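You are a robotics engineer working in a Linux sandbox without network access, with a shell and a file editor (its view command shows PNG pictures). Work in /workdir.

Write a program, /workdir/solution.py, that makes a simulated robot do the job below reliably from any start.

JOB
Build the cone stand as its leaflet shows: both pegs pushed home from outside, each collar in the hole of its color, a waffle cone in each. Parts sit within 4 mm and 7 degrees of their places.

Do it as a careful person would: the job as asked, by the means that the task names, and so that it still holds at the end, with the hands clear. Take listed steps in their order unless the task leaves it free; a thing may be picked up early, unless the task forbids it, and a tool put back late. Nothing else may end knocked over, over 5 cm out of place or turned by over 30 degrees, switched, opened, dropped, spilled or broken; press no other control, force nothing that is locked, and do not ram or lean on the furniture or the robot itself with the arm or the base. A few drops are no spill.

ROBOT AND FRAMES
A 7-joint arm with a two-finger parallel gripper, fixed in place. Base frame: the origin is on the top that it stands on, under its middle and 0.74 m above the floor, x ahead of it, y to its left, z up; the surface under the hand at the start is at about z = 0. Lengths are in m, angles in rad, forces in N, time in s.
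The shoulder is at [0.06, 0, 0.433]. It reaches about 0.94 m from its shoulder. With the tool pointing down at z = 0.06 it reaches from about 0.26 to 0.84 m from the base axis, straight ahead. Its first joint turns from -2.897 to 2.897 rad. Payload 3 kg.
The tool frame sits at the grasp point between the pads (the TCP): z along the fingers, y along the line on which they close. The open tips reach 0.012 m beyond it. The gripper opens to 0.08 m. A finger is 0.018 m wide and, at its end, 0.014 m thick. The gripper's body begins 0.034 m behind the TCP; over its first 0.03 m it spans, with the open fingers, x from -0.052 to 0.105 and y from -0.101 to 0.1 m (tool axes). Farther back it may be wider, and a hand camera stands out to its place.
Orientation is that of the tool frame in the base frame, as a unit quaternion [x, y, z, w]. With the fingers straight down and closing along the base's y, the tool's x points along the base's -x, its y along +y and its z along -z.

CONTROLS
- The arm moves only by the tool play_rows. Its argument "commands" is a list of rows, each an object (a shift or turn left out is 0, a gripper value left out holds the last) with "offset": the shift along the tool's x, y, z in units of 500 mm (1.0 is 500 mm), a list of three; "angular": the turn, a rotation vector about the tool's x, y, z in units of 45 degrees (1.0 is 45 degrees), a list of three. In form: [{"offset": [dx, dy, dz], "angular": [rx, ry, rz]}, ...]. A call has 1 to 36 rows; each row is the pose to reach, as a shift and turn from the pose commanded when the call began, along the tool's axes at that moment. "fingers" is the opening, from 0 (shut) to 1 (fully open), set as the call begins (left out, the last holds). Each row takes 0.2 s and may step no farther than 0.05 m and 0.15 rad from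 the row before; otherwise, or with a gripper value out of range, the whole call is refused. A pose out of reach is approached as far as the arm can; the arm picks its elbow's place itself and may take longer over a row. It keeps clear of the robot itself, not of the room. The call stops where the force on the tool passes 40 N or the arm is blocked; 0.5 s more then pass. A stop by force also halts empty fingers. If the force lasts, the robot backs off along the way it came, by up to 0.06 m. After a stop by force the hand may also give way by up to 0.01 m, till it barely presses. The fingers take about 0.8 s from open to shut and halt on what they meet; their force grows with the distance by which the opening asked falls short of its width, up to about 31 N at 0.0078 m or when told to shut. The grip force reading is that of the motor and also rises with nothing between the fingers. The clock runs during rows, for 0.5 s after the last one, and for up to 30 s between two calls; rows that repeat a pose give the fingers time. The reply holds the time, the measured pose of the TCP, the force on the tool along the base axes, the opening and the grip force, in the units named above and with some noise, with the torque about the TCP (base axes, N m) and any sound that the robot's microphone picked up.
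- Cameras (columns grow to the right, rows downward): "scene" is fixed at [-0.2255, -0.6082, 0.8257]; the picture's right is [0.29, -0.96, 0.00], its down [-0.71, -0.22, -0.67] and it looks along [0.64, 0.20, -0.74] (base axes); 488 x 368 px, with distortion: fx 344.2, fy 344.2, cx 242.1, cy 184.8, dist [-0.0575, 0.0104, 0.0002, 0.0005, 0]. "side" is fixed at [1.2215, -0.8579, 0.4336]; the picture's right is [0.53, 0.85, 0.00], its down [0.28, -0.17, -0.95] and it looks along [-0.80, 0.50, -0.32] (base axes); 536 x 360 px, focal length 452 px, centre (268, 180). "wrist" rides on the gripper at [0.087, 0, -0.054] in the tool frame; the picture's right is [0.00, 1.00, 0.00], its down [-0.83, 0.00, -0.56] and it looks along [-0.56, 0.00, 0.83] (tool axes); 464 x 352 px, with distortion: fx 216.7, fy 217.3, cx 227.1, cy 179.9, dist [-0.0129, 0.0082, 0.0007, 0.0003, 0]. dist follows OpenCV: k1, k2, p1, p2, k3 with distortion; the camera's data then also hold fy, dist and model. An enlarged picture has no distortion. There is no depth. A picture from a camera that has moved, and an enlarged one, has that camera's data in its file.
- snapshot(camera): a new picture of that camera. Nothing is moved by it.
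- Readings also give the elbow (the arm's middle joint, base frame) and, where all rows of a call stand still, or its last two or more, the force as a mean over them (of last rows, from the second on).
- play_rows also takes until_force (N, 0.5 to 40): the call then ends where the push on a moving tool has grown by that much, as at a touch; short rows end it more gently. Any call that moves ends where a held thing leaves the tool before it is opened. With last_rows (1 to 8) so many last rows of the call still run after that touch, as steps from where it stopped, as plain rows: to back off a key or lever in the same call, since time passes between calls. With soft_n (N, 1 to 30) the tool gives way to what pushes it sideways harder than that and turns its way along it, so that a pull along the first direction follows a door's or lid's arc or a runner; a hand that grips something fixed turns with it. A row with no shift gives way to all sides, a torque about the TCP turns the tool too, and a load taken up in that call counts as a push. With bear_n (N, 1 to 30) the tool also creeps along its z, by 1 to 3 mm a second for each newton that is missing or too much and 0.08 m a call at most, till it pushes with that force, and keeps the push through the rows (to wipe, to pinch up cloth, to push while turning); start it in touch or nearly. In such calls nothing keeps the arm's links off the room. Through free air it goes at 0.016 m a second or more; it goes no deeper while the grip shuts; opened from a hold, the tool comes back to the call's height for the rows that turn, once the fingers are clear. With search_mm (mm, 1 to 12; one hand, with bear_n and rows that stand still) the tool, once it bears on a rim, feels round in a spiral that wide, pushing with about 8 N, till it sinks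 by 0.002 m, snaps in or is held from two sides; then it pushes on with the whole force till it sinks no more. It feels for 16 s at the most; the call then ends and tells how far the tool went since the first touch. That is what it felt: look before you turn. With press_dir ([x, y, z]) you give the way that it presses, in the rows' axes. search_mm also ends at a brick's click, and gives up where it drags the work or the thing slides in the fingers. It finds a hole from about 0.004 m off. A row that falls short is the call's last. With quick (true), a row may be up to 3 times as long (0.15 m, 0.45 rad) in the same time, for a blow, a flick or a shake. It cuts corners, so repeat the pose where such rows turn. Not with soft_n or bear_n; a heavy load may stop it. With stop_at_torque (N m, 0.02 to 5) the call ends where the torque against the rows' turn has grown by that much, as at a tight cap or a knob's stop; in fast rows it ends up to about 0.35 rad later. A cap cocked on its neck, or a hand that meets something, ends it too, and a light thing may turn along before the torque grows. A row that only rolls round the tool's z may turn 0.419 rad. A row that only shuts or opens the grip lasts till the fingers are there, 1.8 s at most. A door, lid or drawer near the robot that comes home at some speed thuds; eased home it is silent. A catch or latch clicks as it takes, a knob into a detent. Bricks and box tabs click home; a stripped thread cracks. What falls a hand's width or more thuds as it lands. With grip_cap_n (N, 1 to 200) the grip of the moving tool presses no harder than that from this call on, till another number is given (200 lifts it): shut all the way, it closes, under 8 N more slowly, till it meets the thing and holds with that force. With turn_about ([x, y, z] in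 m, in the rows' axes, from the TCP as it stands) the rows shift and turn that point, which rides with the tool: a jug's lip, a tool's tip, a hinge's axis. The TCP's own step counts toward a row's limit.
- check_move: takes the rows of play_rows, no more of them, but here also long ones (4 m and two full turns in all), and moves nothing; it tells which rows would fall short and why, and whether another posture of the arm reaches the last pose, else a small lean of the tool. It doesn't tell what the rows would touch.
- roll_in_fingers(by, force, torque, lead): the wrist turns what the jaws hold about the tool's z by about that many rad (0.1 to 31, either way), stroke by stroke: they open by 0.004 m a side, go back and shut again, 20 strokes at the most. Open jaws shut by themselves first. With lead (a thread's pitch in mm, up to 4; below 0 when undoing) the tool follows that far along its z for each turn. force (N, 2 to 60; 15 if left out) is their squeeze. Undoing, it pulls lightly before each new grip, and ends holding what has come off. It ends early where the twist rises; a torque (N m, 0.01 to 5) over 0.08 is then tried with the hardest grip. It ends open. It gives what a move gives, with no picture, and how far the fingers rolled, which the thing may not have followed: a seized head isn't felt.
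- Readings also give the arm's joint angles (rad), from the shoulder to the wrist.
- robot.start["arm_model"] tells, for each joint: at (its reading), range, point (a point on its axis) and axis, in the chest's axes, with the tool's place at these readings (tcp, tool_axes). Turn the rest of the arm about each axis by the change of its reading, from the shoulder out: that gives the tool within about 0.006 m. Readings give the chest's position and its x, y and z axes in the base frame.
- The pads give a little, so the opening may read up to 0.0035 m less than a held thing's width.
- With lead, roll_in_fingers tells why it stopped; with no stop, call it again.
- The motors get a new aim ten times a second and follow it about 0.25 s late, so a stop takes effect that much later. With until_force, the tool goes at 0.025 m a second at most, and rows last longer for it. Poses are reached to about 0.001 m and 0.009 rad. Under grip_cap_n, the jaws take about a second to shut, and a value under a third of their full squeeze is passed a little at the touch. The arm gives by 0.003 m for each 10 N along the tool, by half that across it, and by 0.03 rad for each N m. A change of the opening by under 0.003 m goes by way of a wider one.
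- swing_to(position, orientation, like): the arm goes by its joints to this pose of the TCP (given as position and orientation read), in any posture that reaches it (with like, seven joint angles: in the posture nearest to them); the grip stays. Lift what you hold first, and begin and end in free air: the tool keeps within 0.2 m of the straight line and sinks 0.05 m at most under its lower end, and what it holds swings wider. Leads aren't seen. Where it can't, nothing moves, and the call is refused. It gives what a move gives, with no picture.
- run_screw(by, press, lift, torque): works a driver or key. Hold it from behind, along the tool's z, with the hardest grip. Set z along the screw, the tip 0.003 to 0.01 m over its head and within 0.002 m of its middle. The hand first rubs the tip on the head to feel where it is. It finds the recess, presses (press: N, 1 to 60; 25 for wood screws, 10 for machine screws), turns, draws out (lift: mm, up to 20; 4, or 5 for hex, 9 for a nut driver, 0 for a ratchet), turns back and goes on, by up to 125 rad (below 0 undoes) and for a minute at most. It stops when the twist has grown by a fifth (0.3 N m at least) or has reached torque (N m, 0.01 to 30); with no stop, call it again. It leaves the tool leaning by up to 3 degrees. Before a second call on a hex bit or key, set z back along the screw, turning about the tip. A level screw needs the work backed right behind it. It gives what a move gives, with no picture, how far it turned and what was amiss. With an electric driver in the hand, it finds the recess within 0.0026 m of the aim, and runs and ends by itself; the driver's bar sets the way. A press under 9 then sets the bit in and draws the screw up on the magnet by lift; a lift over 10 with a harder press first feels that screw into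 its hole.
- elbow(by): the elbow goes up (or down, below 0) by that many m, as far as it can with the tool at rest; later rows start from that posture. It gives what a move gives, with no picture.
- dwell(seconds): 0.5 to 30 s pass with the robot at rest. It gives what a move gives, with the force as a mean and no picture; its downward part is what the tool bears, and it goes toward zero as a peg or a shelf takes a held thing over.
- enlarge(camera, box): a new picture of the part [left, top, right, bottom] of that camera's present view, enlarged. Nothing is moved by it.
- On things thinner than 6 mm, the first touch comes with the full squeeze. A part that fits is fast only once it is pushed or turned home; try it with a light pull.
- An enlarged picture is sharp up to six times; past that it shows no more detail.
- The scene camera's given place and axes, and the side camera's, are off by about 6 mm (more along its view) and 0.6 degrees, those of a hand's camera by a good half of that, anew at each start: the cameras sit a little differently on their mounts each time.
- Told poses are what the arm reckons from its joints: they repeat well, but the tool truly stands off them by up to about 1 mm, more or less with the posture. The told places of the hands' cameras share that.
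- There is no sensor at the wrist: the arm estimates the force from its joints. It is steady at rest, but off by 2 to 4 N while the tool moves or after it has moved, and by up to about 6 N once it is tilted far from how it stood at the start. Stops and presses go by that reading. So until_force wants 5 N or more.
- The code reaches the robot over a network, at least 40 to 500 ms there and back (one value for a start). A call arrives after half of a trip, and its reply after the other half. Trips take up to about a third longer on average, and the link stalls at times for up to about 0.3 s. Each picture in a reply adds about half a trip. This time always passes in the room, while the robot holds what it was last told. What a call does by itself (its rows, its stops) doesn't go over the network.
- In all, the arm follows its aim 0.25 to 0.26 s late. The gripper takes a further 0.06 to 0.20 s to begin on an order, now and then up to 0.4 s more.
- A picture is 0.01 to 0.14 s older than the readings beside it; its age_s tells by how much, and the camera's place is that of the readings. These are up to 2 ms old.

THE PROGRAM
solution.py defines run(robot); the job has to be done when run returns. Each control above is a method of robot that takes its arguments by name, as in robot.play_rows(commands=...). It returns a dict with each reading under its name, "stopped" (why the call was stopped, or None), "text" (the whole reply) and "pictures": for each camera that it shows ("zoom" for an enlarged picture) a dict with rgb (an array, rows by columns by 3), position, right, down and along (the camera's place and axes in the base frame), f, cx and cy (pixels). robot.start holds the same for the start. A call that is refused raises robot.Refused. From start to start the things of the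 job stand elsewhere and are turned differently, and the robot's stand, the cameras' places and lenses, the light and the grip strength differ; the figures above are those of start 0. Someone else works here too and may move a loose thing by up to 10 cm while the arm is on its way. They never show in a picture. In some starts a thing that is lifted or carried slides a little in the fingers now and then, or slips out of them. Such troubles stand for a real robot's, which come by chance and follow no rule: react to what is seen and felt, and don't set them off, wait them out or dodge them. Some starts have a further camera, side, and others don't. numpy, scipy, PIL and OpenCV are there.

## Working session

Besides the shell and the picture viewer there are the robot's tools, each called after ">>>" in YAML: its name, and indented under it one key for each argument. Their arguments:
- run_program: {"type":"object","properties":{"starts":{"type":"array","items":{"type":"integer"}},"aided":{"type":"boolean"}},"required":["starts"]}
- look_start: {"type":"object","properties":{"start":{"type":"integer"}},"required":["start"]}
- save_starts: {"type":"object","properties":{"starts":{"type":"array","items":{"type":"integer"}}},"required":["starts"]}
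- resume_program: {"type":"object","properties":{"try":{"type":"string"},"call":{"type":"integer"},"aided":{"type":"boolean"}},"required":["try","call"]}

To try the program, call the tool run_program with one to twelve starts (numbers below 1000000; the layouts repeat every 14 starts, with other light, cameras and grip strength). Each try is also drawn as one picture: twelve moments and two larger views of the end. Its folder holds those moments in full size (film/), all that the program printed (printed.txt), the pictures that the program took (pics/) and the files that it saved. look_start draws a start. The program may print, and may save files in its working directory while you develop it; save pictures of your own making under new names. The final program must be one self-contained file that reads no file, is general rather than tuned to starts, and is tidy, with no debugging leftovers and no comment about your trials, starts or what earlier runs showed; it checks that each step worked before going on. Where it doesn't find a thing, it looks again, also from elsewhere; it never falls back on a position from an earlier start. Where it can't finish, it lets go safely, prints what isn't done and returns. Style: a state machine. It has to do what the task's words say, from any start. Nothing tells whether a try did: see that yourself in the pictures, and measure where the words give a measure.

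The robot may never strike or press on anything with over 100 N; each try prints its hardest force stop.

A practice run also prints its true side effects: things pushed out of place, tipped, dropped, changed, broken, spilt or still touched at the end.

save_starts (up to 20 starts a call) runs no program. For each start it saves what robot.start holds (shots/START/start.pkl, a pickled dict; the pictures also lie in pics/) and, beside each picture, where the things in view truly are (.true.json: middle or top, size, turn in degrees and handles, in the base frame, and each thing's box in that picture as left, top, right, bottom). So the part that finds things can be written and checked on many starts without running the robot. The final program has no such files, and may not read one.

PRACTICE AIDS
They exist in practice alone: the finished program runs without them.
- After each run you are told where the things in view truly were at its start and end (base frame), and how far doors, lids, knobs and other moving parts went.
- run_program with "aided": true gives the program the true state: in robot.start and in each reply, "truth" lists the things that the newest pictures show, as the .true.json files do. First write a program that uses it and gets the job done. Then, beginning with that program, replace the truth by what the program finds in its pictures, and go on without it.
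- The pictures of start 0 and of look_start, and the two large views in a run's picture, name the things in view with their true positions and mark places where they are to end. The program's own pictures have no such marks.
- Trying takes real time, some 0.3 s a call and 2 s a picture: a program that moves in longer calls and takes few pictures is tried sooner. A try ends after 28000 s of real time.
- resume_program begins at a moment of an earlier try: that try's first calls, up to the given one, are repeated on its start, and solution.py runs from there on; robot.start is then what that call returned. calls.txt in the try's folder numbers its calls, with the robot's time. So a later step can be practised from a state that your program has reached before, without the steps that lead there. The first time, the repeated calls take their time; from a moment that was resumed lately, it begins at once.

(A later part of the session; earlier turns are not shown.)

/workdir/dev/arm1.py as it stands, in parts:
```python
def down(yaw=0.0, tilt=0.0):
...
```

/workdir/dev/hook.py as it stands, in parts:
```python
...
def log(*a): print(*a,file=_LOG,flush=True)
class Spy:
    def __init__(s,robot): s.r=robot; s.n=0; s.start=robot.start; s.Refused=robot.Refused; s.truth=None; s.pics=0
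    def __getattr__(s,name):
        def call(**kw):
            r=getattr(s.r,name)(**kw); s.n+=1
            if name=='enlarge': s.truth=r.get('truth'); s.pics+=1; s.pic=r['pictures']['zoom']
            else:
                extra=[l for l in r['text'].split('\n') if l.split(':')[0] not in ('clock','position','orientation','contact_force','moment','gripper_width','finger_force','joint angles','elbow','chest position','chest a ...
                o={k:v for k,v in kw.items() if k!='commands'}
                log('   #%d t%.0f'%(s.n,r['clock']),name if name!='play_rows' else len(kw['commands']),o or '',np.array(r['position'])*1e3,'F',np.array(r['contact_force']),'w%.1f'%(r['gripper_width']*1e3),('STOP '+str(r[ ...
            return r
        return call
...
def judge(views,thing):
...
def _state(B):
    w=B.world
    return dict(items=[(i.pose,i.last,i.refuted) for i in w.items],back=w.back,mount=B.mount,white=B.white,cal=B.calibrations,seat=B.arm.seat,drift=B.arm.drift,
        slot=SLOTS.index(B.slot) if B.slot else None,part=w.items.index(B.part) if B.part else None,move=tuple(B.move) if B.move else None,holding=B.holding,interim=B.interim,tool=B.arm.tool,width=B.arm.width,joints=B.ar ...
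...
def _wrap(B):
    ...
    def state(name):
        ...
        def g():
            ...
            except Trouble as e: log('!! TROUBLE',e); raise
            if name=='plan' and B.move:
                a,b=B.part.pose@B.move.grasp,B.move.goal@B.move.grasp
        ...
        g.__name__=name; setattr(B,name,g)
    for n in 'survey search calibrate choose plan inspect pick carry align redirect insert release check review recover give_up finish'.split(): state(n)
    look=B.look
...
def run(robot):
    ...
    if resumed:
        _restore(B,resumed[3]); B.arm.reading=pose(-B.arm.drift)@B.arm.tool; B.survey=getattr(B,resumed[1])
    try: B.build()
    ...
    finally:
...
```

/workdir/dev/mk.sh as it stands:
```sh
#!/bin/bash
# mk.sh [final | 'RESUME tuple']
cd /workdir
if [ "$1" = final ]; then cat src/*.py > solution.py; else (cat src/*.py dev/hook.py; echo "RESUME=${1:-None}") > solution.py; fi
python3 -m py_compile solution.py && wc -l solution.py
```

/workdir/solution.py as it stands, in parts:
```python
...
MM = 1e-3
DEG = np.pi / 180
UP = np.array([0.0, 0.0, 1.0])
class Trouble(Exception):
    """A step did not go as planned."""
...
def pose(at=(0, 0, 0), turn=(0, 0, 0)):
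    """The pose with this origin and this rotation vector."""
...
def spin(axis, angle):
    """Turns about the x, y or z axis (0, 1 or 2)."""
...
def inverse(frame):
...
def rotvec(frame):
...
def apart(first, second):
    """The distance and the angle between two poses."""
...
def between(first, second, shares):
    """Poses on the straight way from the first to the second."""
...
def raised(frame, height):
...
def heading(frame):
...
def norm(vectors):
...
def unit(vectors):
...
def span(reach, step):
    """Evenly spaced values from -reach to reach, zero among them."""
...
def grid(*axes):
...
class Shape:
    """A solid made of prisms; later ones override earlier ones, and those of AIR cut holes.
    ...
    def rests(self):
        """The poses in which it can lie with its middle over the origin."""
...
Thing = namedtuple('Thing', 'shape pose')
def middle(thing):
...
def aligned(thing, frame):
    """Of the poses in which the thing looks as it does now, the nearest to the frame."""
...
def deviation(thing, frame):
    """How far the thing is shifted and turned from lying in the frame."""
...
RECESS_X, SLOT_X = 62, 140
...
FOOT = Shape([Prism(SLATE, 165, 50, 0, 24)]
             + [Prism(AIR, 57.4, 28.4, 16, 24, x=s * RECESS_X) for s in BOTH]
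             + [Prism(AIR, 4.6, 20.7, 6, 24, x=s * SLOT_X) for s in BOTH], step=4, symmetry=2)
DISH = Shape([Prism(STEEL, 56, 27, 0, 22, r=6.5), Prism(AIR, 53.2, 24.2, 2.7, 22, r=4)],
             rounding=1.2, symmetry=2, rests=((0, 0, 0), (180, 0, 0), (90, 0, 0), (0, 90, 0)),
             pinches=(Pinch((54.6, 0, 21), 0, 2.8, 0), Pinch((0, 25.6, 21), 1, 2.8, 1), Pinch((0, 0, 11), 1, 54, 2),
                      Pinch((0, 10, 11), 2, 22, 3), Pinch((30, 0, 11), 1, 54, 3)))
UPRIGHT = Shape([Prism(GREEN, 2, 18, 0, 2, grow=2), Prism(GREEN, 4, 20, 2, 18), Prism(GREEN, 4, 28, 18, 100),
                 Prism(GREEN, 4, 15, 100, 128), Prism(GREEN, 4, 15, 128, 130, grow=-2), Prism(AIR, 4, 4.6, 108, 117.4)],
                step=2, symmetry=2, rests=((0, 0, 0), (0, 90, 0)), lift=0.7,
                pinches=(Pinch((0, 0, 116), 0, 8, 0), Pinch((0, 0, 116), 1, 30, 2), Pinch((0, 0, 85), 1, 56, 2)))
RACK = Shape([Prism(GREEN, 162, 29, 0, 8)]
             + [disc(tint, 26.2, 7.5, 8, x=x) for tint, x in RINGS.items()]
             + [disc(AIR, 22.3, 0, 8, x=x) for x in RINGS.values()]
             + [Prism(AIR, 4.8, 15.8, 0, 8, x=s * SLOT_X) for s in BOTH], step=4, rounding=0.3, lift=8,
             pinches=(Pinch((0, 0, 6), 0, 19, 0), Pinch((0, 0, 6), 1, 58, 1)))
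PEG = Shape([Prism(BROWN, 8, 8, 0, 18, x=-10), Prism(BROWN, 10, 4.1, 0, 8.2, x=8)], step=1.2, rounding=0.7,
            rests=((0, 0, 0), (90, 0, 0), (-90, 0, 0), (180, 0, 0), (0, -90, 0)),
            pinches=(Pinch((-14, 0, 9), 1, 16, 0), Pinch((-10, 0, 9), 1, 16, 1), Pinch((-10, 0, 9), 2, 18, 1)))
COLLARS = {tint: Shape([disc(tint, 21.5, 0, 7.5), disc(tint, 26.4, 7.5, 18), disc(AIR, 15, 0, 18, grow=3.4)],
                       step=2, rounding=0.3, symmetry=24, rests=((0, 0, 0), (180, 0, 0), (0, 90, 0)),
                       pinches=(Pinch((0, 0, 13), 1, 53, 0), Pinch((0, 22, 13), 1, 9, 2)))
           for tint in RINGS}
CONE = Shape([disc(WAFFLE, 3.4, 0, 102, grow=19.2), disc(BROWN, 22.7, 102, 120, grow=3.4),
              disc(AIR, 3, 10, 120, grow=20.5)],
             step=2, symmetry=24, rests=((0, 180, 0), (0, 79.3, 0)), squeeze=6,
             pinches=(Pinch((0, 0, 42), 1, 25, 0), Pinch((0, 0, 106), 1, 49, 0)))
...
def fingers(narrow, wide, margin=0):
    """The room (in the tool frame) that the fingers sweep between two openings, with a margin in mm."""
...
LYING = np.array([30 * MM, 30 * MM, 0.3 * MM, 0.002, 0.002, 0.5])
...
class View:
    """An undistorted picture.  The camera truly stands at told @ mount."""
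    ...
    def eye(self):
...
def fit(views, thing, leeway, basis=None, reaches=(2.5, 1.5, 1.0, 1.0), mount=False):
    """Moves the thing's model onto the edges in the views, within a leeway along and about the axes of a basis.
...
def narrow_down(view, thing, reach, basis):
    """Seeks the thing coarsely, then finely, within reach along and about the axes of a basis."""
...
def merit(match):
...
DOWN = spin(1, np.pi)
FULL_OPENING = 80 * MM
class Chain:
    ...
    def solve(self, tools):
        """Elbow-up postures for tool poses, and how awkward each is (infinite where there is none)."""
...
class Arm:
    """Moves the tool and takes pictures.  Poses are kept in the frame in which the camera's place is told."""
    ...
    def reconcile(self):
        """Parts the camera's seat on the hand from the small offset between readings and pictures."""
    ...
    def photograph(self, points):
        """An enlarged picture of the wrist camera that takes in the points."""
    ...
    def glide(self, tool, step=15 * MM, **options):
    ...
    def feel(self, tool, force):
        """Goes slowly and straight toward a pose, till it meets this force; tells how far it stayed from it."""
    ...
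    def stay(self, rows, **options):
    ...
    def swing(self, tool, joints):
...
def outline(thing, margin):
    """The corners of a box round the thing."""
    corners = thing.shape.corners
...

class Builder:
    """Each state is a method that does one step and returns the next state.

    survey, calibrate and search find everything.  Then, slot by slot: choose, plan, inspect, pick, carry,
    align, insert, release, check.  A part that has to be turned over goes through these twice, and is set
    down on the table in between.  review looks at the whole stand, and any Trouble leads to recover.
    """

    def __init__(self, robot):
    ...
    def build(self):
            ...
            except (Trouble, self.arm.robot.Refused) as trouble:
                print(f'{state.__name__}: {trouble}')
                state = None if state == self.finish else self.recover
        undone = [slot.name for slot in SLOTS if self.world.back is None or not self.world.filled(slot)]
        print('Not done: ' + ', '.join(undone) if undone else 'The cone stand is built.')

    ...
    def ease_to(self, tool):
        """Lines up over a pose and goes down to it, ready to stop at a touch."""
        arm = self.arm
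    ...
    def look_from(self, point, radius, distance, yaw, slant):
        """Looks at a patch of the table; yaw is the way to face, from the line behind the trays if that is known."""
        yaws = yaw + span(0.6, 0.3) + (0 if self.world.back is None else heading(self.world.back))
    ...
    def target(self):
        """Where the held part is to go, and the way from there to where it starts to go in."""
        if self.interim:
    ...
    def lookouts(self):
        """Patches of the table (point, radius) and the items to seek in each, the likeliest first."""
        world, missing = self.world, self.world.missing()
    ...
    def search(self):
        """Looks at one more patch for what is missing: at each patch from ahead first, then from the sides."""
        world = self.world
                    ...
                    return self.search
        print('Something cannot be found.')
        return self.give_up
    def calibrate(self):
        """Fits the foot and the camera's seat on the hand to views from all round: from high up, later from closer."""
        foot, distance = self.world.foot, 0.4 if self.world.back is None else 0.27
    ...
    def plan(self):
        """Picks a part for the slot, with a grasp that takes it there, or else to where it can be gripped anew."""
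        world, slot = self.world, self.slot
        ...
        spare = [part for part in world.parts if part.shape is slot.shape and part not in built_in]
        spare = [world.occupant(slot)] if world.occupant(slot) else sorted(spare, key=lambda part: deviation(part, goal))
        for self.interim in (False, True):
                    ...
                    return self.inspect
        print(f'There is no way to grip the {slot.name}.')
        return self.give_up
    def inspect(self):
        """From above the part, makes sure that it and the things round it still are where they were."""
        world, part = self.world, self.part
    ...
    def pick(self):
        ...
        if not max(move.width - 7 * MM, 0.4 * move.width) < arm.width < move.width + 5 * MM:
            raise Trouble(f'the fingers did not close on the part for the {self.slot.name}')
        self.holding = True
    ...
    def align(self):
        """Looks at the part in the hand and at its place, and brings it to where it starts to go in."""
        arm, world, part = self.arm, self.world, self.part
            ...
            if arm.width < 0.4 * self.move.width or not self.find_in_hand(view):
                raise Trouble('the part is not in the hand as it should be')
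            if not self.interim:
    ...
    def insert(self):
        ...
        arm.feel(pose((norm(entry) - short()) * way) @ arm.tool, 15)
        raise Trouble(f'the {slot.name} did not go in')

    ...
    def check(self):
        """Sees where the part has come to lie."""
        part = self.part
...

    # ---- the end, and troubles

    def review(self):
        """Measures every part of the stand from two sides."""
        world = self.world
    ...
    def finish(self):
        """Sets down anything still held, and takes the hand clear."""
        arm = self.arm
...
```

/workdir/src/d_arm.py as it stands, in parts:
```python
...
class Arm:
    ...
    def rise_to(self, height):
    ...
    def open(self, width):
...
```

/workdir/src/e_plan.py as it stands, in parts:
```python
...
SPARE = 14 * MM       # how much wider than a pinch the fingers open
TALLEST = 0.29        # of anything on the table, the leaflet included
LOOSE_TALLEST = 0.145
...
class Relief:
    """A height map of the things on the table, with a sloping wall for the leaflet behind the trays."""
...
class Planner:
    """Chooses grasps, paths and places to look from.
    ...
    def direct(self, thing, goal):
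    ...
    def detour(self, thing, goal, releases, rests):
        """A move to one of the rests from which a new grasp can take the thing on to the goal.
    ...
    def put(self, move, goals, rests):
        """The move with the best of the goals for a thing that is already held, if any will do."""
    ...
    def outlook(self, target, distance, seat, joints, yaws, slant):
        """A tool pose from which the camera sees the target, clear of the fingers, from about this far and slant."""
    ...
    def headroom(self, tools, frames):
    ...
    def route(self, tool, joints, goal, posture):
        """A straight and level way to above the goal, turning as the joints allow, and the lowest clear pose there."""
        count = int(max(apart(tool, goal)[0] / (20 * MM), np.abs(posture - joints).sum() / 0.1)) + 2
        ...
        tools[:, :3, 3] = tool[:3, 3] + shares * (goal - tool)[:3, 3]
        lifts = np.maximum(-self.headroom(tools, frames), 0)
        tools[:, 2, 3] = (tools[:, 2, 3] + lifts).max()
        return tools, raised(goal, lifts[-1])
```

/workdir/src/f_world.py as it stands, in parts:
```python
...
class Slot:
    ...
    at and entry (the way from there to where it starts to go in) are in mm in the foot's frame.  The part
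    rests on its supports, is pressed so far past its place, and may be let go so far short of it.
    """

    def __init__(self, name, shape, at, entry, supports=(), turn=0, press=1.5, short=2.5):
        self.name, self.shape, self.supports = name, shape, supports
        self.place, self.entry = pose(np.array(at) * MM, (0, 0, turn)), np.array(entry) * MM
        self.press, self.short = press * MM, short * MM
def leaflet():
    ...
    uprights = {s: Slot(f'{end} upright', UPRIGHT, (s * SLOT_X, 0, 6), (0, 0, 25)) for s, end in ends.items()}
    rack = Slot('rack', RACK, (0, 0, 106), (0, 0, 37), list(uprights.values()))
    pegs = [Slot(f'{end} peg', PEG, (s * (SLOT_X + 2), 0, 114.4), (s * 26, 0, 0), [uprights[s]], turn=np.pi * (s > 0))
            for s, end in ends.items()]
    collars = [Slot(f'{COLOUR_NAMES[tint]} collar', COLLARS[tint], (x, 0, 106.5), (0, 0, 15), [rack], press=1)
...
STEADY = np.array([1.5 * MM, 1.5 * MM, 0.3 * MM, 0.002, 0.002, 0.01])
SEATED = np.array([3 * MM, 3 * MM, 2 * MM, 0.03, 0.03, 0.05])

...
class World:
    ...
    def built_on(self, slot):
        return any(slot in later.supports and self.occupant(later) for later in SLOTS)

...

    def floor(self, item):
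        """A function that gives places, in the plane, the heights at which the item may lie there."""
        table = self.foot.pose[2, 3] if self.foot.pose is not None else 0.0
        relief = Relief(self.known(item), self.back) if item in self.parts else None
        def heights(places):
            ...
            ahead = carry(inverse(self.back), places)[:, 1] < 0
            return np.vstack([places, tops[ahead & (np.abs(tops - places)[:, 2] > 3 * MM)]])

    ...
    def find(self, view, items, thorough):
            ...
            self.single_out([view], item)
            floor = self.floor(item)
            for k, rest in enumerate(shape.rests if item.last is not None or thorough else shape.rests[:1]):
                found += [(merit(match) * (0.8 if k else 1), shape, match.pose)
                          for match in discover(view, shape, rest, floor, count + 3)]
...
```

View /workdir/tmp/a.png

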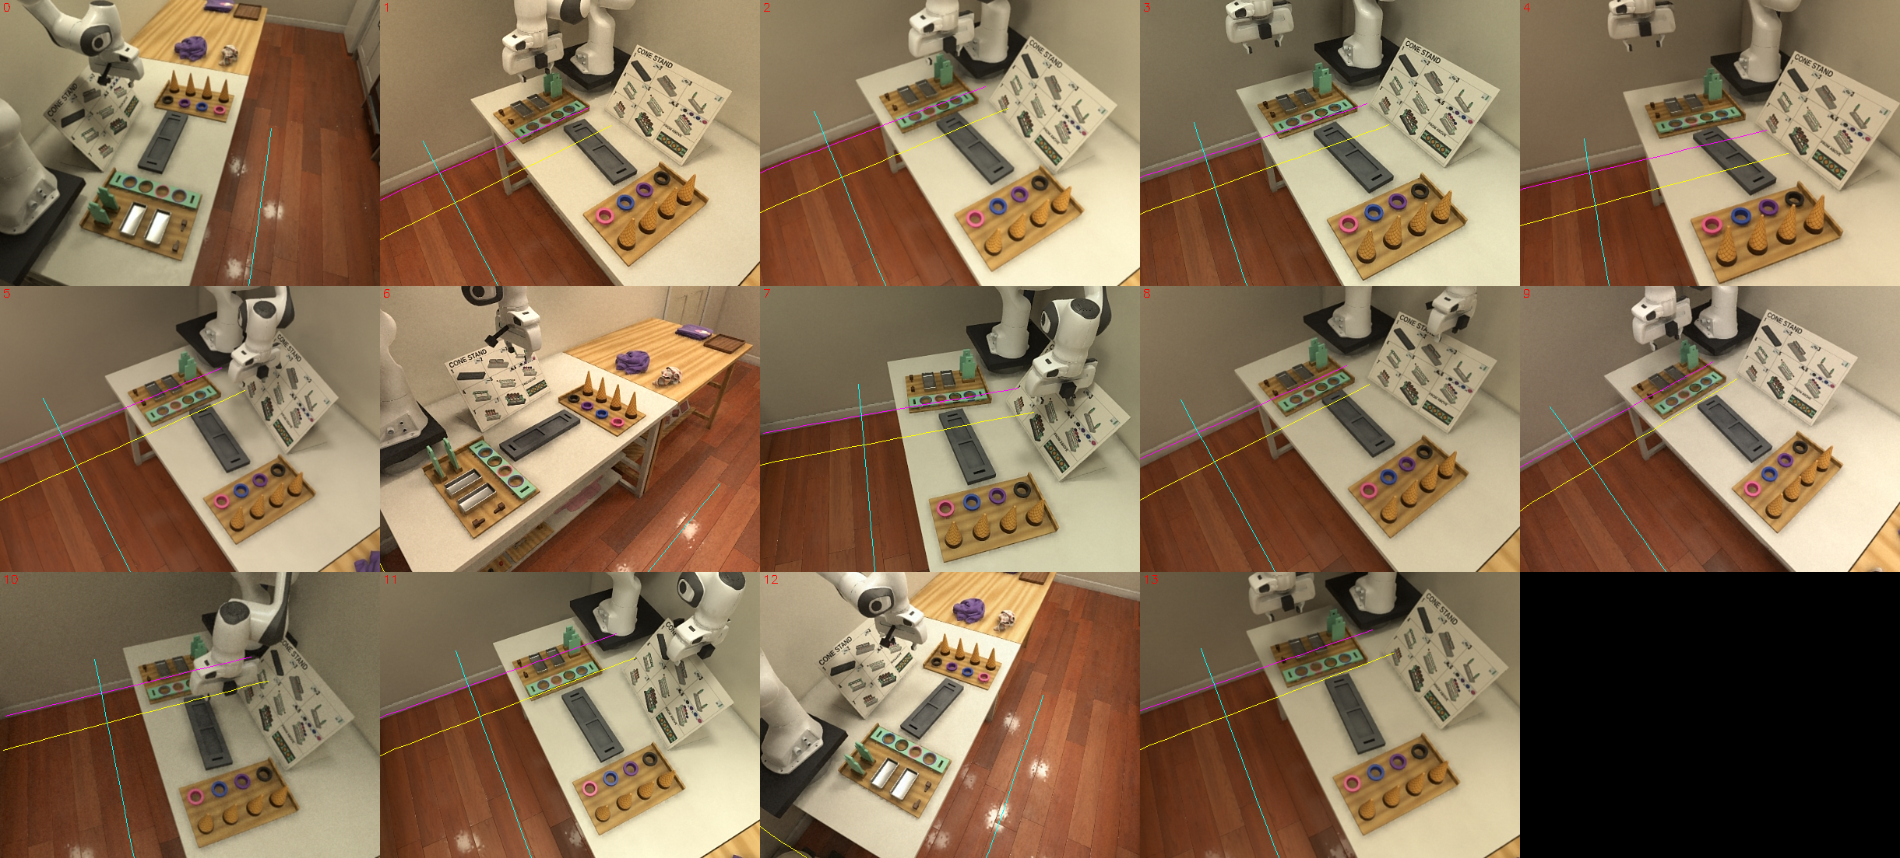

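```bash
cd /workdir && python3 - <<'EOF'
def sub(f,a,b):
    s=open('src/'+f).read(); assert s.count(a)==1,(f,a,s.count(a)); open('src/'+f,'w').write(s.replace(a,b))
sub('e_plan.py','''        lifts = np.maximum(-self.headroom(tools, frames), 0)
        tools[:, 2, 3] = (tools[:, 2, 3] + lifts).max()
        return tools, raised(goal, lifts[-1])
''','''        lowest = tools[:, 2, 3] - self.headroom(tools, frames)
        tools[:, 2, 3] = np.maximum(tools[:, 2, 3], lowest.max())
        return tools, raised(goal, max(lowest[-1] - goal[2, 3], 0))
''')
sub('e_plan.py','"""A straight and level way to above the goal,','"""A straight way over everything to above the goal,')
sub('f_world.py','''    rests on its supports, is pressed so far past its place, and may be let go so far short of it.
    """

    def __init__(self, name, shape, at, entry, supports=(), turn=0, press=1.5, short=2.5):
        self.name, self.shape, self.supports = name, shape, supports
''','''    rests on its supports and locks further parts in.  It is pressed so far past its place, and may be let
    go so far short of it.
    """

    def __init__(self, name, shape, at, entry, supports=(), locks=(), turn=0, press=1.5, short=2.5):
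        self.name, self.shape, self.supports, self.locks = name, shape, supports, (*supports, *locks)
''')
sub('f_world.py',"list(uprights.values()))\n    pegs = [Slot(f'{end} peg', PEG, (s * (SLOT_X + 2), 0, 114.4), (s * 26, 0, 0), [uprights[s]], turn=np.pi * (s > 0))\n            for s, end in ends.items()]",
"list(uprights.values()), dishes)\n    pegs = [Slot(f'{end} peg', PEG, (s * (SLOT_X + 2), 0, 114.2), (s * 26, 0, 0), [uprights[s]], [rack],\n                 turn=np.pi * (s > 0), press=0.5) for s, end in ends.items()]")
sub('f_world.py',"slot in later.supports and","slot in later.locks and")
sub('f_world.py',"SEATED = np.array([3 * MM, 3 * MM, 2 * MM, 0.03, 0.03, 0.05])","SEATED = np.array([3 * MM, 3 * MM, 0.4 * MM, 0.02, 0.02, 0.05])")
sub('f_world.py','''    def floor(self, item):
        """A function that gives places, in the plane, the heights at which the item may lie there."""
''','''    def floor(self, item, anywhere):
        """A function that gives places the heights at which the item is laid out, or else may lie anywhere."""
''')
sub('f_world.py',"return np.vstack([places, tops[ahead & (np.abs(tops - places)[:, 2] > 3 * MM)]])","return np.vstack([places, tops[anywhere & ahead & (np.abs(tops - places)[:, 2] > 3 * MM)]])")
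sub('f_world.py','''            floor = self.floor(item)
            for k, rest in enumerate(shape.rests if item.last is not None or thorough else shape.rests[:1]):
''','''            anywhere = item.last is not None or thorough
            floor = self.floor(item, anywhere)
            for k, rest in enumerate(shape.rests if anywhere else shape.rests[:1]):
''')
EOF
cat > src/g_builder.py <<'EOF'
# ---------------------------------------------------------------- the state machine

HOVER = 60 * MM
FIRM = np.array([0.4 * MM, 0.4 * MM, 0.3 * MM, 0.007, 0.005, 0.007])
SLID = np.array([3 * MM, 0.5 * MM, 3 * MM, 0.02, 0.08, 0.02])
FOOT_LEEWAY = np.array([30 * MM, 30 * MM, 1 * MM, 0.002, 0.002, 0.5])
MOVED = (5 * MM, 6 * DEG)
TRIES_PER_SLOT, MOST_TROUBLES = 12, 40

# The shut fingers against the head of a peg, in the peg's frame.
PEG_PUSH = pose((-27 * MM, 0, 15 * MM)) @ DOWN


def box_round(point, radius, height):
    return point * (1, 1, 0) + grid((-radius, radius), (-radius, radius), (0, height))


def outline(thing, margin):
    """The corners of a box round the thing."""
    corners = thing.shape.corners
    return carry(thing.pose, corners + margin * np.sign(corners - thing.shape.middle))


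class Builder:
    """Each state is a method that does one step and returns the next state.

    search and calibrate find everything.  Then, slot by slot: choose, plan, inspect, pick, carry, align,
    insert, release, (for a peg) push_home, check.  A part that has to be turned over goes through these
    twice, and is set down on the table in between.  review looks at the whole stand, and any Trouble
    leads to recover.
    """

    def __init__(self, robot):
        self.arm, self.world = Arm(robot), World()
        self.mount, self.white, self.calibrations = np.eye(4), None, 0
        self.slot = self.part = self.move = None
        self.holding = self.interim = False
        self.visited, self.tries = set(), Counter()

    def build(self):
        state = self.search
        while state:
            try:
                state = state()
            except (Trouble, self.arm.robot.Refused) as trouble:
                print(f'{state.__name__}: {trouble}')
                state = None if state == self.finish else self.recover
        undone = [slot.name for slot in SLOTS if self.world.back is None or not self.world.filled(slot)]
        print('Not done: ' + ', '.join(undone) if undone else 'The cone stand is built.')

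    def exhausted(self, what, limit):
        self.tries[what] += 1
        return self.tries[what] > limit

    # ---- moving and looking

    def planner(self, *left_out):
        world, load = self.world, None
        if self.holding:
            left_out, load = (self.part,), Thing(self.part.shape, inverse(self.move.grasp))
        ceiling = 0 if self.holding and not world.missing() else LOOSE_TALLEST
        return Planner(self.arm.chain, Relief(world.known(*left_out), world.back), load, ceiling)

    def travel(self, tool, opening=None):
        """Goes up, across, and as far down toward a pose as is safe all round."""
        arm = self.arm
        posture = arm.chain.solve(tool[None])[0][0]
        across, clear = self.planner().route(arm.tool, arm.joints, tool, posture)
        options = {} if opening is None else {'fingers': min(float(opening) / FULL_OPENING, 1.0)}
        if not arm.sweep([(arm.tool, across[0]), across, (across[-1], clear)], **options):
            height = TALLEST + (0.15 if self.holding else 0.06)
            arm.rise_to(height)
            arm.swing(raised(tool, max(height - tool[2, 3], 0)), posture)
            arm.glide(clear)

    def approach(self, tool):
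        """Lines up over a pose and goes down to it, ready to stop at a touch."""
        arm = self.arm
        distance, angle = apart(arm.tool, tool)
        aside, height = norm((tool - arm.tool)[:2, 3]), arm.tool[2, 3] - tool[2, 3]
        if distance < 0.4 * MM and angle < 0.4 * DEG:
            return
        if aside > 8 * MM or angle > 6 * DEG:
            self.travel(tool)
        elif aside > 2 * MM and height > 10 * MM:
            arm.glide(raised(tool, height))
        if arm.feel(tool, 7 if self.holding else 10) > 4 * MM:
            raise Trouble(f'the way is not free ({arm.stopped})')

    def look(self, points):
        arm = self.arm
        picture = arm.photograph(points)
        if self.holding:
            self.part.pose = arm.tool @ inverse(self.move.grasp)
        view = View(picture, self.mount, self.white, Thing(Shape(fingers(arm.width, arm.width + 2 * MM, 1)), arm.tool))
        self.white = view.white
        return view

    def look_from(self, point, radius, distance, yaw, slant):
        """Looks at a patch of the table; yaw is the way to face, from the line behind the trays if that is known."""
        yaws = yaw + span(0.6, 0.3) + (0 if self.world.back is None else heading(self.world.back))
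        tool = self.planner().outlook(point, distance, self.arm.seat, self.arm.joints, yaws, slant)
        self.travel(tool, None if self.holding else FULL_OPENING)
        return self.look(box_round(point, radius, 0.12))

    def look_round(self, point):
        """Fits the loose things round a point anew, and takes those that are gone for lost; True if all is as it was."""
        world, same = self.world, True
        view = self.look(box_round(point, 0.13, 0.1))
        for item in world.known(*world.built_in(), *[self.part] * self.holding):
            before = item.pose
            if norm((middle(item) - point)[:2]) < 0.2:
                if world.confirm([view], item, STEADY) is False:
                    self.lose(item)
                same &= item.pose is not None and np.less(deviation(item, before), MOVED).all()
        return same

    def lose(self, item):
        item.lose()
        self.visited.clear()
        return self.search

    def target(self):
        """Where the held part is to go, and the way from there to where it starts to go in."""
        if self.interim:
            return self.move.goal, 20 * MM * UP
        goal = aligned(Thing(self.slot.shape, self.world.goal(self.slot)), self.move.goal)
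        return goal, self.world.base()[:3, :3] @ self.slot.entry

    def confirm_supports(self, view):
        """Fits anew what the slot's part is to rest on; if any of that is gone, it is taken for lost."""
        world = self.world
        for item in filter(None, map(world.occupant, self.slot.supports)) if self.slot.supports else [world.foot]:
            if world.confirm([view], item, STEADY if item is world.foot else SEATED) is False:
                self.lose(item)
                return False
        return True

    # ---- finding everything

    def lookouts(self):
        """Patches of the table (point, radius) and the items to seek in each, the likeliest first."""
        world, missing = self.world, self.world.missing()
        scene = self.arm.robot.start['pictures']['scene']
        centre = np.array(scene['position']) - np.array(scene['along']) * scene['position'][2] / scene['along'][2]
        if world.foot.pose is None and world.back is None:
            ring = carry(spin(2, np.array([1, -1, 2, -2, 3, -3]) * 35 * DEG), centre[None])[:, 0]
            return [(point, 0.4, [world.foot]) for point in (centre, *ring)]
        frame = world.foot.pose if world.back is None else world.back @ pose((0, -0.18, 0))
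        sweep = carry(frame, np.outer((-0.31, 0.31, 0), (1, 0, 0)))
        if world.back is None:
            return [(point, 0.24, world.trays) for point in sweep]
        patches = [(middle(Thing(item.shape, item.last)) * (1, 1, 0), 0.1 + item.shape.radius, missing)
                   for item in missing if item.last is not None]
        for tray, shapes in zip(world.trays[::-1], ((CONE, *COLLARS.values()), (DISH, UPRIGHT, RACK, PEG))):
            unseen = [item for item in missing if item.last is None and item.shape in shapes]
            patches += [(middle(tray), 0.15, unseen)] if unseen and tray.pose is not None else []
        return patches + [(point, 0.24, missing) for point in sweep]

    def search(self):
        """Looks at one more patch for what is missing: at each patch from ahead first, then from the sides."""
        world = self.world
        if world.back is None and all(tray.pose is not None for tray in world.trays):
            world.chart()
        if world.foot.pose is not None and self.calibrations < (1 if world.back is None else 2):
            return self.calibrate
        if not world.missing():
            return self.carry if self.holding else self.choose
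        for yaw in (0, 90, -90):
            for point, radius, items in self.lookouts():
                key = (yaw, radius, *np.round(point[:2] / 0.05))
                if key not in self.visited:
                    self.visited.add(key)
                    view = self.look_from(point, radius, min(0.1 + 1.7 * radius, 0.5), yaw * DEG, 0.15)
                    for tray in world.trays if world.back is not None else ():
                        if tray.pose is not None and norm(middle(tray) - point) < 0.2:
                            world.confirm([view], tray, LYING)
                    world.find(view, [item for item in items if item.pose is None], yaw != 0)
                    return self.search
        print('Something cannot be found.')
        return self.give_up

    def calibrate(self):
        """Fits the foot and the camera's seat on the hand to views from all round: from high up, later from closer."""
        foot, distance = self.world.foot, 0.4 if self.world.back is None else 0.27
        views = [self.look_from(middle(foot), 0.14, distance, yaw * DEG, 0.45) for yaw in (140, 50, -40, -130)]
        self.world.single_out(views, foot)
        reaches = (12, 9, 6, 4, 2.5, 1.5, 1, 1) if not self.calibrations else (4, 2.5, 1.5, 1, 1)
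        match = fit(views, foot, FOOT_LEEWAY, reaches=reaches, mount=True)
        if min(judge([view], Thing(FOOT, match.pose)).support for view in views) < 0.6:
            return self.give_up if self.exhausted('calibration', 3) else self.lose(foot)
        foot.pose, self.mount = match.pose, inverse(views[0].told) @ views[0].camera
        self.arm.reconcile()
        self.calibrations += 1
        return self.search

    # ---- one part after the other

    def choose(self):
        world = self.world
        self.slot = next((slot for slot in SLOTS if not world.filled(slot) and not world.built_on(slot)), None)
        return self.plan if self.slot else self.review

    def plan(self):
        """Picks a part for the slot, with a grasp that takes it there, or else to where it can be gripped anew."""
        world, slot = self.world, self.slot
        if self.exhausted(slot, TRIES_PER_SLOT):
            return self.give_up
        self.part, self.interim = world.occupant(slot), False
        if self.part and slot.shape is PEG:
            return self.push_home
        goal, built_in = world.goal(slot), world.built_in()
        spare = [part for part in world.parts if part.shape is slot.shape and part not in built_in]
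        spare = [self.part] if self.part else sorted(spare, key=lambda part: deviation(part, goal)[::-1] if slot.shape is CONE else deviation(part, goal))
        for self.interim in (False, True):
            for self.part in spare:
                planner = self.planner(self.part)
                if self.interim:
                    spots = planner.spots(slot.shape, world.places(), (middle(self.part) + goal[:3, 3]) / 2)
                    self.move = planner.detour(self.part, goal, *spots)
                else:
                    self.move = planner.direct(self.part, goal)
                if self.move:
                    return self.inspect
        print(f'There is no way to grip the {slot.name}.')
        return self.give_up

    def inspect(self):
        """From above the part, makes sure that it and the things round it still are where they were."""
        self.travel(raised(self.part.pose @ self.move.grasp, HOVER), self.move.width + SPARE)
        return self.pick if self.look_round(middle(self.part)) else self.search

    def pick(self):
        arm, world, part, move = self.arm, self.world, self.part, self.move
        before, in_slot = part.pose, part is world.occupant(self.slot)
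        self.approach(raised(before @ move.grasp, HOVER))
        if not world.confirm([self.look(outline(part, 10 * MM))], part, SEATED if in_slot else LYING):
            return self.lose(part)
        if np.greater(deviation(part, before), MOVED).any() or world.filled(self.slot):
            return self.choose
        grasp = aligned(part, before) @ move.grasp
        self.approach(grasp)
        arm.stay(6, fingers=0.0, grip_cap_n=part.shape.squeeze)
        if not max(move.width - 7 * MM, 0.4 * move.width) < arm.width < move.width + 5 * MM:
            raise Trouble(f'the fingers did not close on the part for the {self.slot.name}')
        off = inverse(grasp) @ arm.tool  # the pads centre and square the part, the rest of this stays
        self.move = move._replace(grasp=move.grasp @ pose(off[:3, 3] * (1, 0, 1), rotvec(off) * (0, 1, 0)))
        self.holding, self.tries['mishaps'] = True, 0
        if not in_slot:
            arm.glide(raised(arm.tool, 22 * MM), 8 * MM)
        elif arm.feel(pose(world.base()[:3, :3] @ self.slot.entry) @ arm.tool, 10) > 4 * MM:
            raise Trouble(f'the {self.slot.name} does not come out')
        return self.carry

    def carry(self):
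        goal, entry = self.target()
        self.travel(pose(entry) @ goal @ self.move.grasp)
        return self.align

    def find_in_hand(self, view):
        """Measures how the part lies in the fingers; True if it was seen.  A slide has to show clearly."""
        tool, part = self.arm.tool, self.part
        self.world.single_out([view], part)
        match = fit([view], part, FIRM, tool)
        for reach, turn in ((3 * MM, 0.06), (9 * MM, 0.2), (24 * MM, 0.7)):
            if match.support < 0.85 - 10 * reach:
                slid = fit([view], narrow_down(view, part, (reach, 0, reach, 0, turn, 0), tool), SLID, tool)
                clearly = np.greater(deviation(Thing(part.shape, slid.pose), match.pose), (2 * MM, 2.5 * DEG)).any()
                match = slid if clearly and merit(slid) > merit(match) + 0.07 + 3 * reach else match
        if match.support < 0.35:
            return False
        part.pose, self.move = match.pose, self.move._replace(grasp=inverse(match.pose) @ tool)
        return True

    def align(self):
        """Looks at the part in the hand and at its place, and brings it to where it starts to go in."""
        arm, part = self.arm, self.part
        for _ in range(5):
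            frames = (self.target()[0], arm.tool @ inverse(self.move.grasp))
            view = self.look(np.vstack([outline(Thing(part.shape, frame), 25 * MM) for frame in frames]))
            if arm.width < 0.4 * self.move.width or not self.find_in_hand(view):
                raise Trouble('the part is not in the hand as it should be')
            if not self.interim and not self.confirm_supports(view):
                return self.search
            goal, entry = self.target()
            if self.planner().put(self.move, goal[None], goal[None]) is None:
                return self.redirect
            start = pose(entry) @ goal @ self.move.grasp
            near = np.less(apart(arm.tool, start), (3 * MM, 2.5 * DEG)).all()
            self.approach(start)
            if near:
                break
        return self.insert

    def redirect(self):
        """The part cannot go in as it is now held: turns it about, or else sets it down."""
        if self.exhausted((self.slot, 'redirect'), 6):
            return self.finish
        goals = self.world.goal(self.slot) @ self.part.shape.twins
        move = None if self.interim else self.planner().put(self.move, goals, goals)
        if move is None:
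            return self.set_aside
        self.move = move
        return self.carry

    def set_aside(self):
        """Chooses a free place on the table for the held part."""
        planner = self.planner()
        move = planner.put(self.move, *planner.spots(self.part.shape, self.world.places(), self.arm.tool[:3, 3]))
        if move is None:
            return self.finish
        self.move, self.interim = move, True
        return self.carry

    def insert(self):
        arm, slot = self.arm, self.slot
        goal, entry = self.target()
        seat, way = goal @ self.move.grasp, unit(entry)
        if self.interim:
            arm.feel(seat, 6)
            return self.release

        def short():
            return (arm.tool - seat)[:3, 3] @ way

        arm.feel(pose(-slot.press * way) @ seat, 8 if slot.press > 0 else 6)
        if short() > slot.short and slot.press > 0 and arm.width > 0.4 * self.move.width:
            arm.stay(2, bear_n=10, search_mm=4, press_dir=(-way @ arm.tool[:3, :3]).tolist())
        if short() <= slot.short:
            return self.release
        arm.feel(pose((norm(entry) + 15 * MM - short()) * way) @ arm.tool, 15)
        raise Trouble(f'the {slot.name} did not go in')

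    def release(self):
        self.part.pose = self.move.rest if self.interim else self.target()[0]
        self.arm.open(self.move.width + SPARE)
        self.holding = False
        self.arm.glide(raised(self.arm.tool, HOVER), 15 * MM)
        return self.push_home if self.part.shape is PEG and not self.interim else self.check

    def push_home(self):
        """Pushes the peg with the shut fingers.  Unheld, it does not bind in its hole; the frame gives a little."""
        arm, goal = self.arm, self.world.goal(self.slot)
        tools = goal @ PEG_PUSH @ spin(2, np.array([0, np.pi]))
        touch = tools[apart(arm.tool, tools)[1].argmin()]
        start, end = (pose(goal[:3, 0] * way * MM) @ touch for way in (-20, 3.5))
        self.travel(start, 0.0)
        self.approach(start)
        arm.feel(end, 7)
        arm.sweep([(arm.tool, start), (start, raised(start, HOVER))], 15 * MM)
        arm.open(0.04)
        return self.check

    def check(self):
        """Sees where the part has come to lie."""
        view = self.look(outline(self.part, 25 * MM))
        if not self.world.confirm([view], self.part, LYING if self.interim else SEATED, 20 * MM):
            return self.lose(self.part)
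        return self.choose if self.interim or self.confirm_supports(view) else self.search

    # ---- the end, and troubles

    def review(self):
        """Measures every part of the stand from two sides."""
        world = self.world
        if self.exhausted('review', 3):
            return self.finish
        centre = raised(world.base(), 0.08)[:3, 3]
        views = [self.look_from(centre, 0.14, 0.33, yaw * DEG, 0.75) for yaw in (115, 65)]
        for item in [world.foot] + world.built_in():
            if world.confirm(views, item, STEADY if item is world.foot else SEATED) is False:
                return self.lose(item)
        return self.finish if all(world.filled(slot) or world.built_on(slot) for slot in SLOTS) else self.choose

    def recover(self):
        """Gets clear, and finds out afresh where the part and the things round it are."""
        arm, world, part = self.arm, self.world, self.part
        if self.exhausted('troubles', MOST_TROUBLES):
            return self.finish
        arm.stay(4)
        if self.holding and arm.width > 0.4 * self.move.width:
            return self.set_aside if self.exhausted('mishaps', 2) else self.carry
        if self.holding:
            part.pose, self.holding = arm.tool @ inverse(self.move.grasp), False
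            self.lose(part)
        elif self.move and 1 * MM < arm.width < self.move.width + 6 * MM:
            arm.open(self.move.width + SPARE)
        arm.rise_to(0.22)
        if part and part.pose is not None and part not in world.built_in():
            self.lose(part)
        return self.search

    def give_up(self):
        self.tries['troubles'] = MOST_TROUBLES
        return self.set_aside if self.holding else self.finish

    def finish(self):
        """Sets down anything still held, and takes the hand clear."""
        arm = self.arm
        if self.holding:
            arm.feel(raised(arm.tool, -arm.tool[2, 3]), 6)
            arm.open(arm.width + SPARE)
            self.holding, self.part.pose = False, None
        arm.rise_to(TALLEST + 0.05)


def run(robot):
    Builder(robot).build()
EOF
python3 - <<'EOF'
s=open('/workdir/src/g_builder.py').read()
s=s.replace("sorted(spare, key=lambda part: deviation(part, goal)[::-1] if slot.shape is CONE else deviation(part, goal))","sorted(spare, key=lambda part: deviation(part, goal))")
open('/workdir/src/g_builder.py','w').write(s)
s=open('/workdir/dev/hook.py').read()
s=s.replace("'survey search calibrate choose plan inspect pick carry align redirect insert release check review recover give_up finish'","'search calibrate choose plan inspect pick carry align redirect set_aside insert release push_home check review recover give_up finish'")
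s=s.replace("B.survey=getattr(B,resumed[1])","first=[getattr(B,resumed[1])]; search=B.search\n        def search2(): return (first.pop() if first else search)()\n        search2.__name__='search'; B.search=search2")
s=s.replace("            if name=='enlarge': s.truth=r.get('truth'); s.pics+=1; s.pic=r['pictures']['zoom']","""            if name=='enlarge':
                s.truth=r.get('truth'); s.pics+=1; s.pic=r['pictures']['zoom']
                for t in s.truth or ():
                    old=s.old.setdefault(t['name'],[]); c=np.array(t['centre'])
                    if s.pics>1 and not any(norm(c-o)<0.0035 for o in old): log('     TRUTH',t['name'],c*1e3,'yaw',t['yaw'],'tilt',t['tilt'])
                    if not any(norm(c-o)<0.0035 for o in old): old.append(c)""")
s=s.replace("s.truth=None; s.pics=0","s.truth=None; s.pics=0; s.old={}")
s=s.replace("if name=='plan' and B.move:","if name=='plan' and B.move and nxt==B.inspect:")
s=s.replace("str(r['stopped']))","str(r['stopped'])[:150])")
s=s.replace("o={k:v for k,v in kw.items() if k!='commands'}","o=' '.join('%s=%s'%(k[:5],'%.2f'%v if isinstance(v,float) else v) for k,v in kw.items() if k not in('commands','press_dir','like','orientation','position'))")
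s=s.replace("'w%.1f'%(r['gripper_width']*1e3),","'w%.1f'%(r['gripper_width']*1e3),'q357 %.1f %.1f %.1f %.1f'%tuple(np.array(r['joint angles'])[[2,4,5,6]]),")
open('/workdir/dev/hook.py','w').write(s)
EOF
dev/mk.sh; python3 -m pyflakes solution.py 2>/dev/null | head
```

```text
1760 solution.py
```

```bash
cd /workdir; ls; wc -l src/* dev/hook.py; cat dev/mk.sh; ls runs | tail -5
```

```text
__pycache__
dev
pics
runs
shots
solution.py
src
src_014
start0
tmp
  113 src/a_head.py
  272 src/b_shapes.py
  290 src/c_vision.py
  154 src/d_arm.py
  214 src/e_plan.py
  198 src/f_world.py
  408 src/g_builder.py
  110 dev/hook.py
 1759 total
#!/bin/bash
# mk.sh [final | 'RESUME tuple']
cd /workdir
if [ "$1" = final ]; then cat src/*.py > solution.py; else (cat src/*.py dev/hook.py; echo "RESUME=${1:-None}") > solution.py; fi
python3 -m py_compile solution.py && wc -l solution.py
010_start0
011_start0
012_start0
013_start0
014_start0
```

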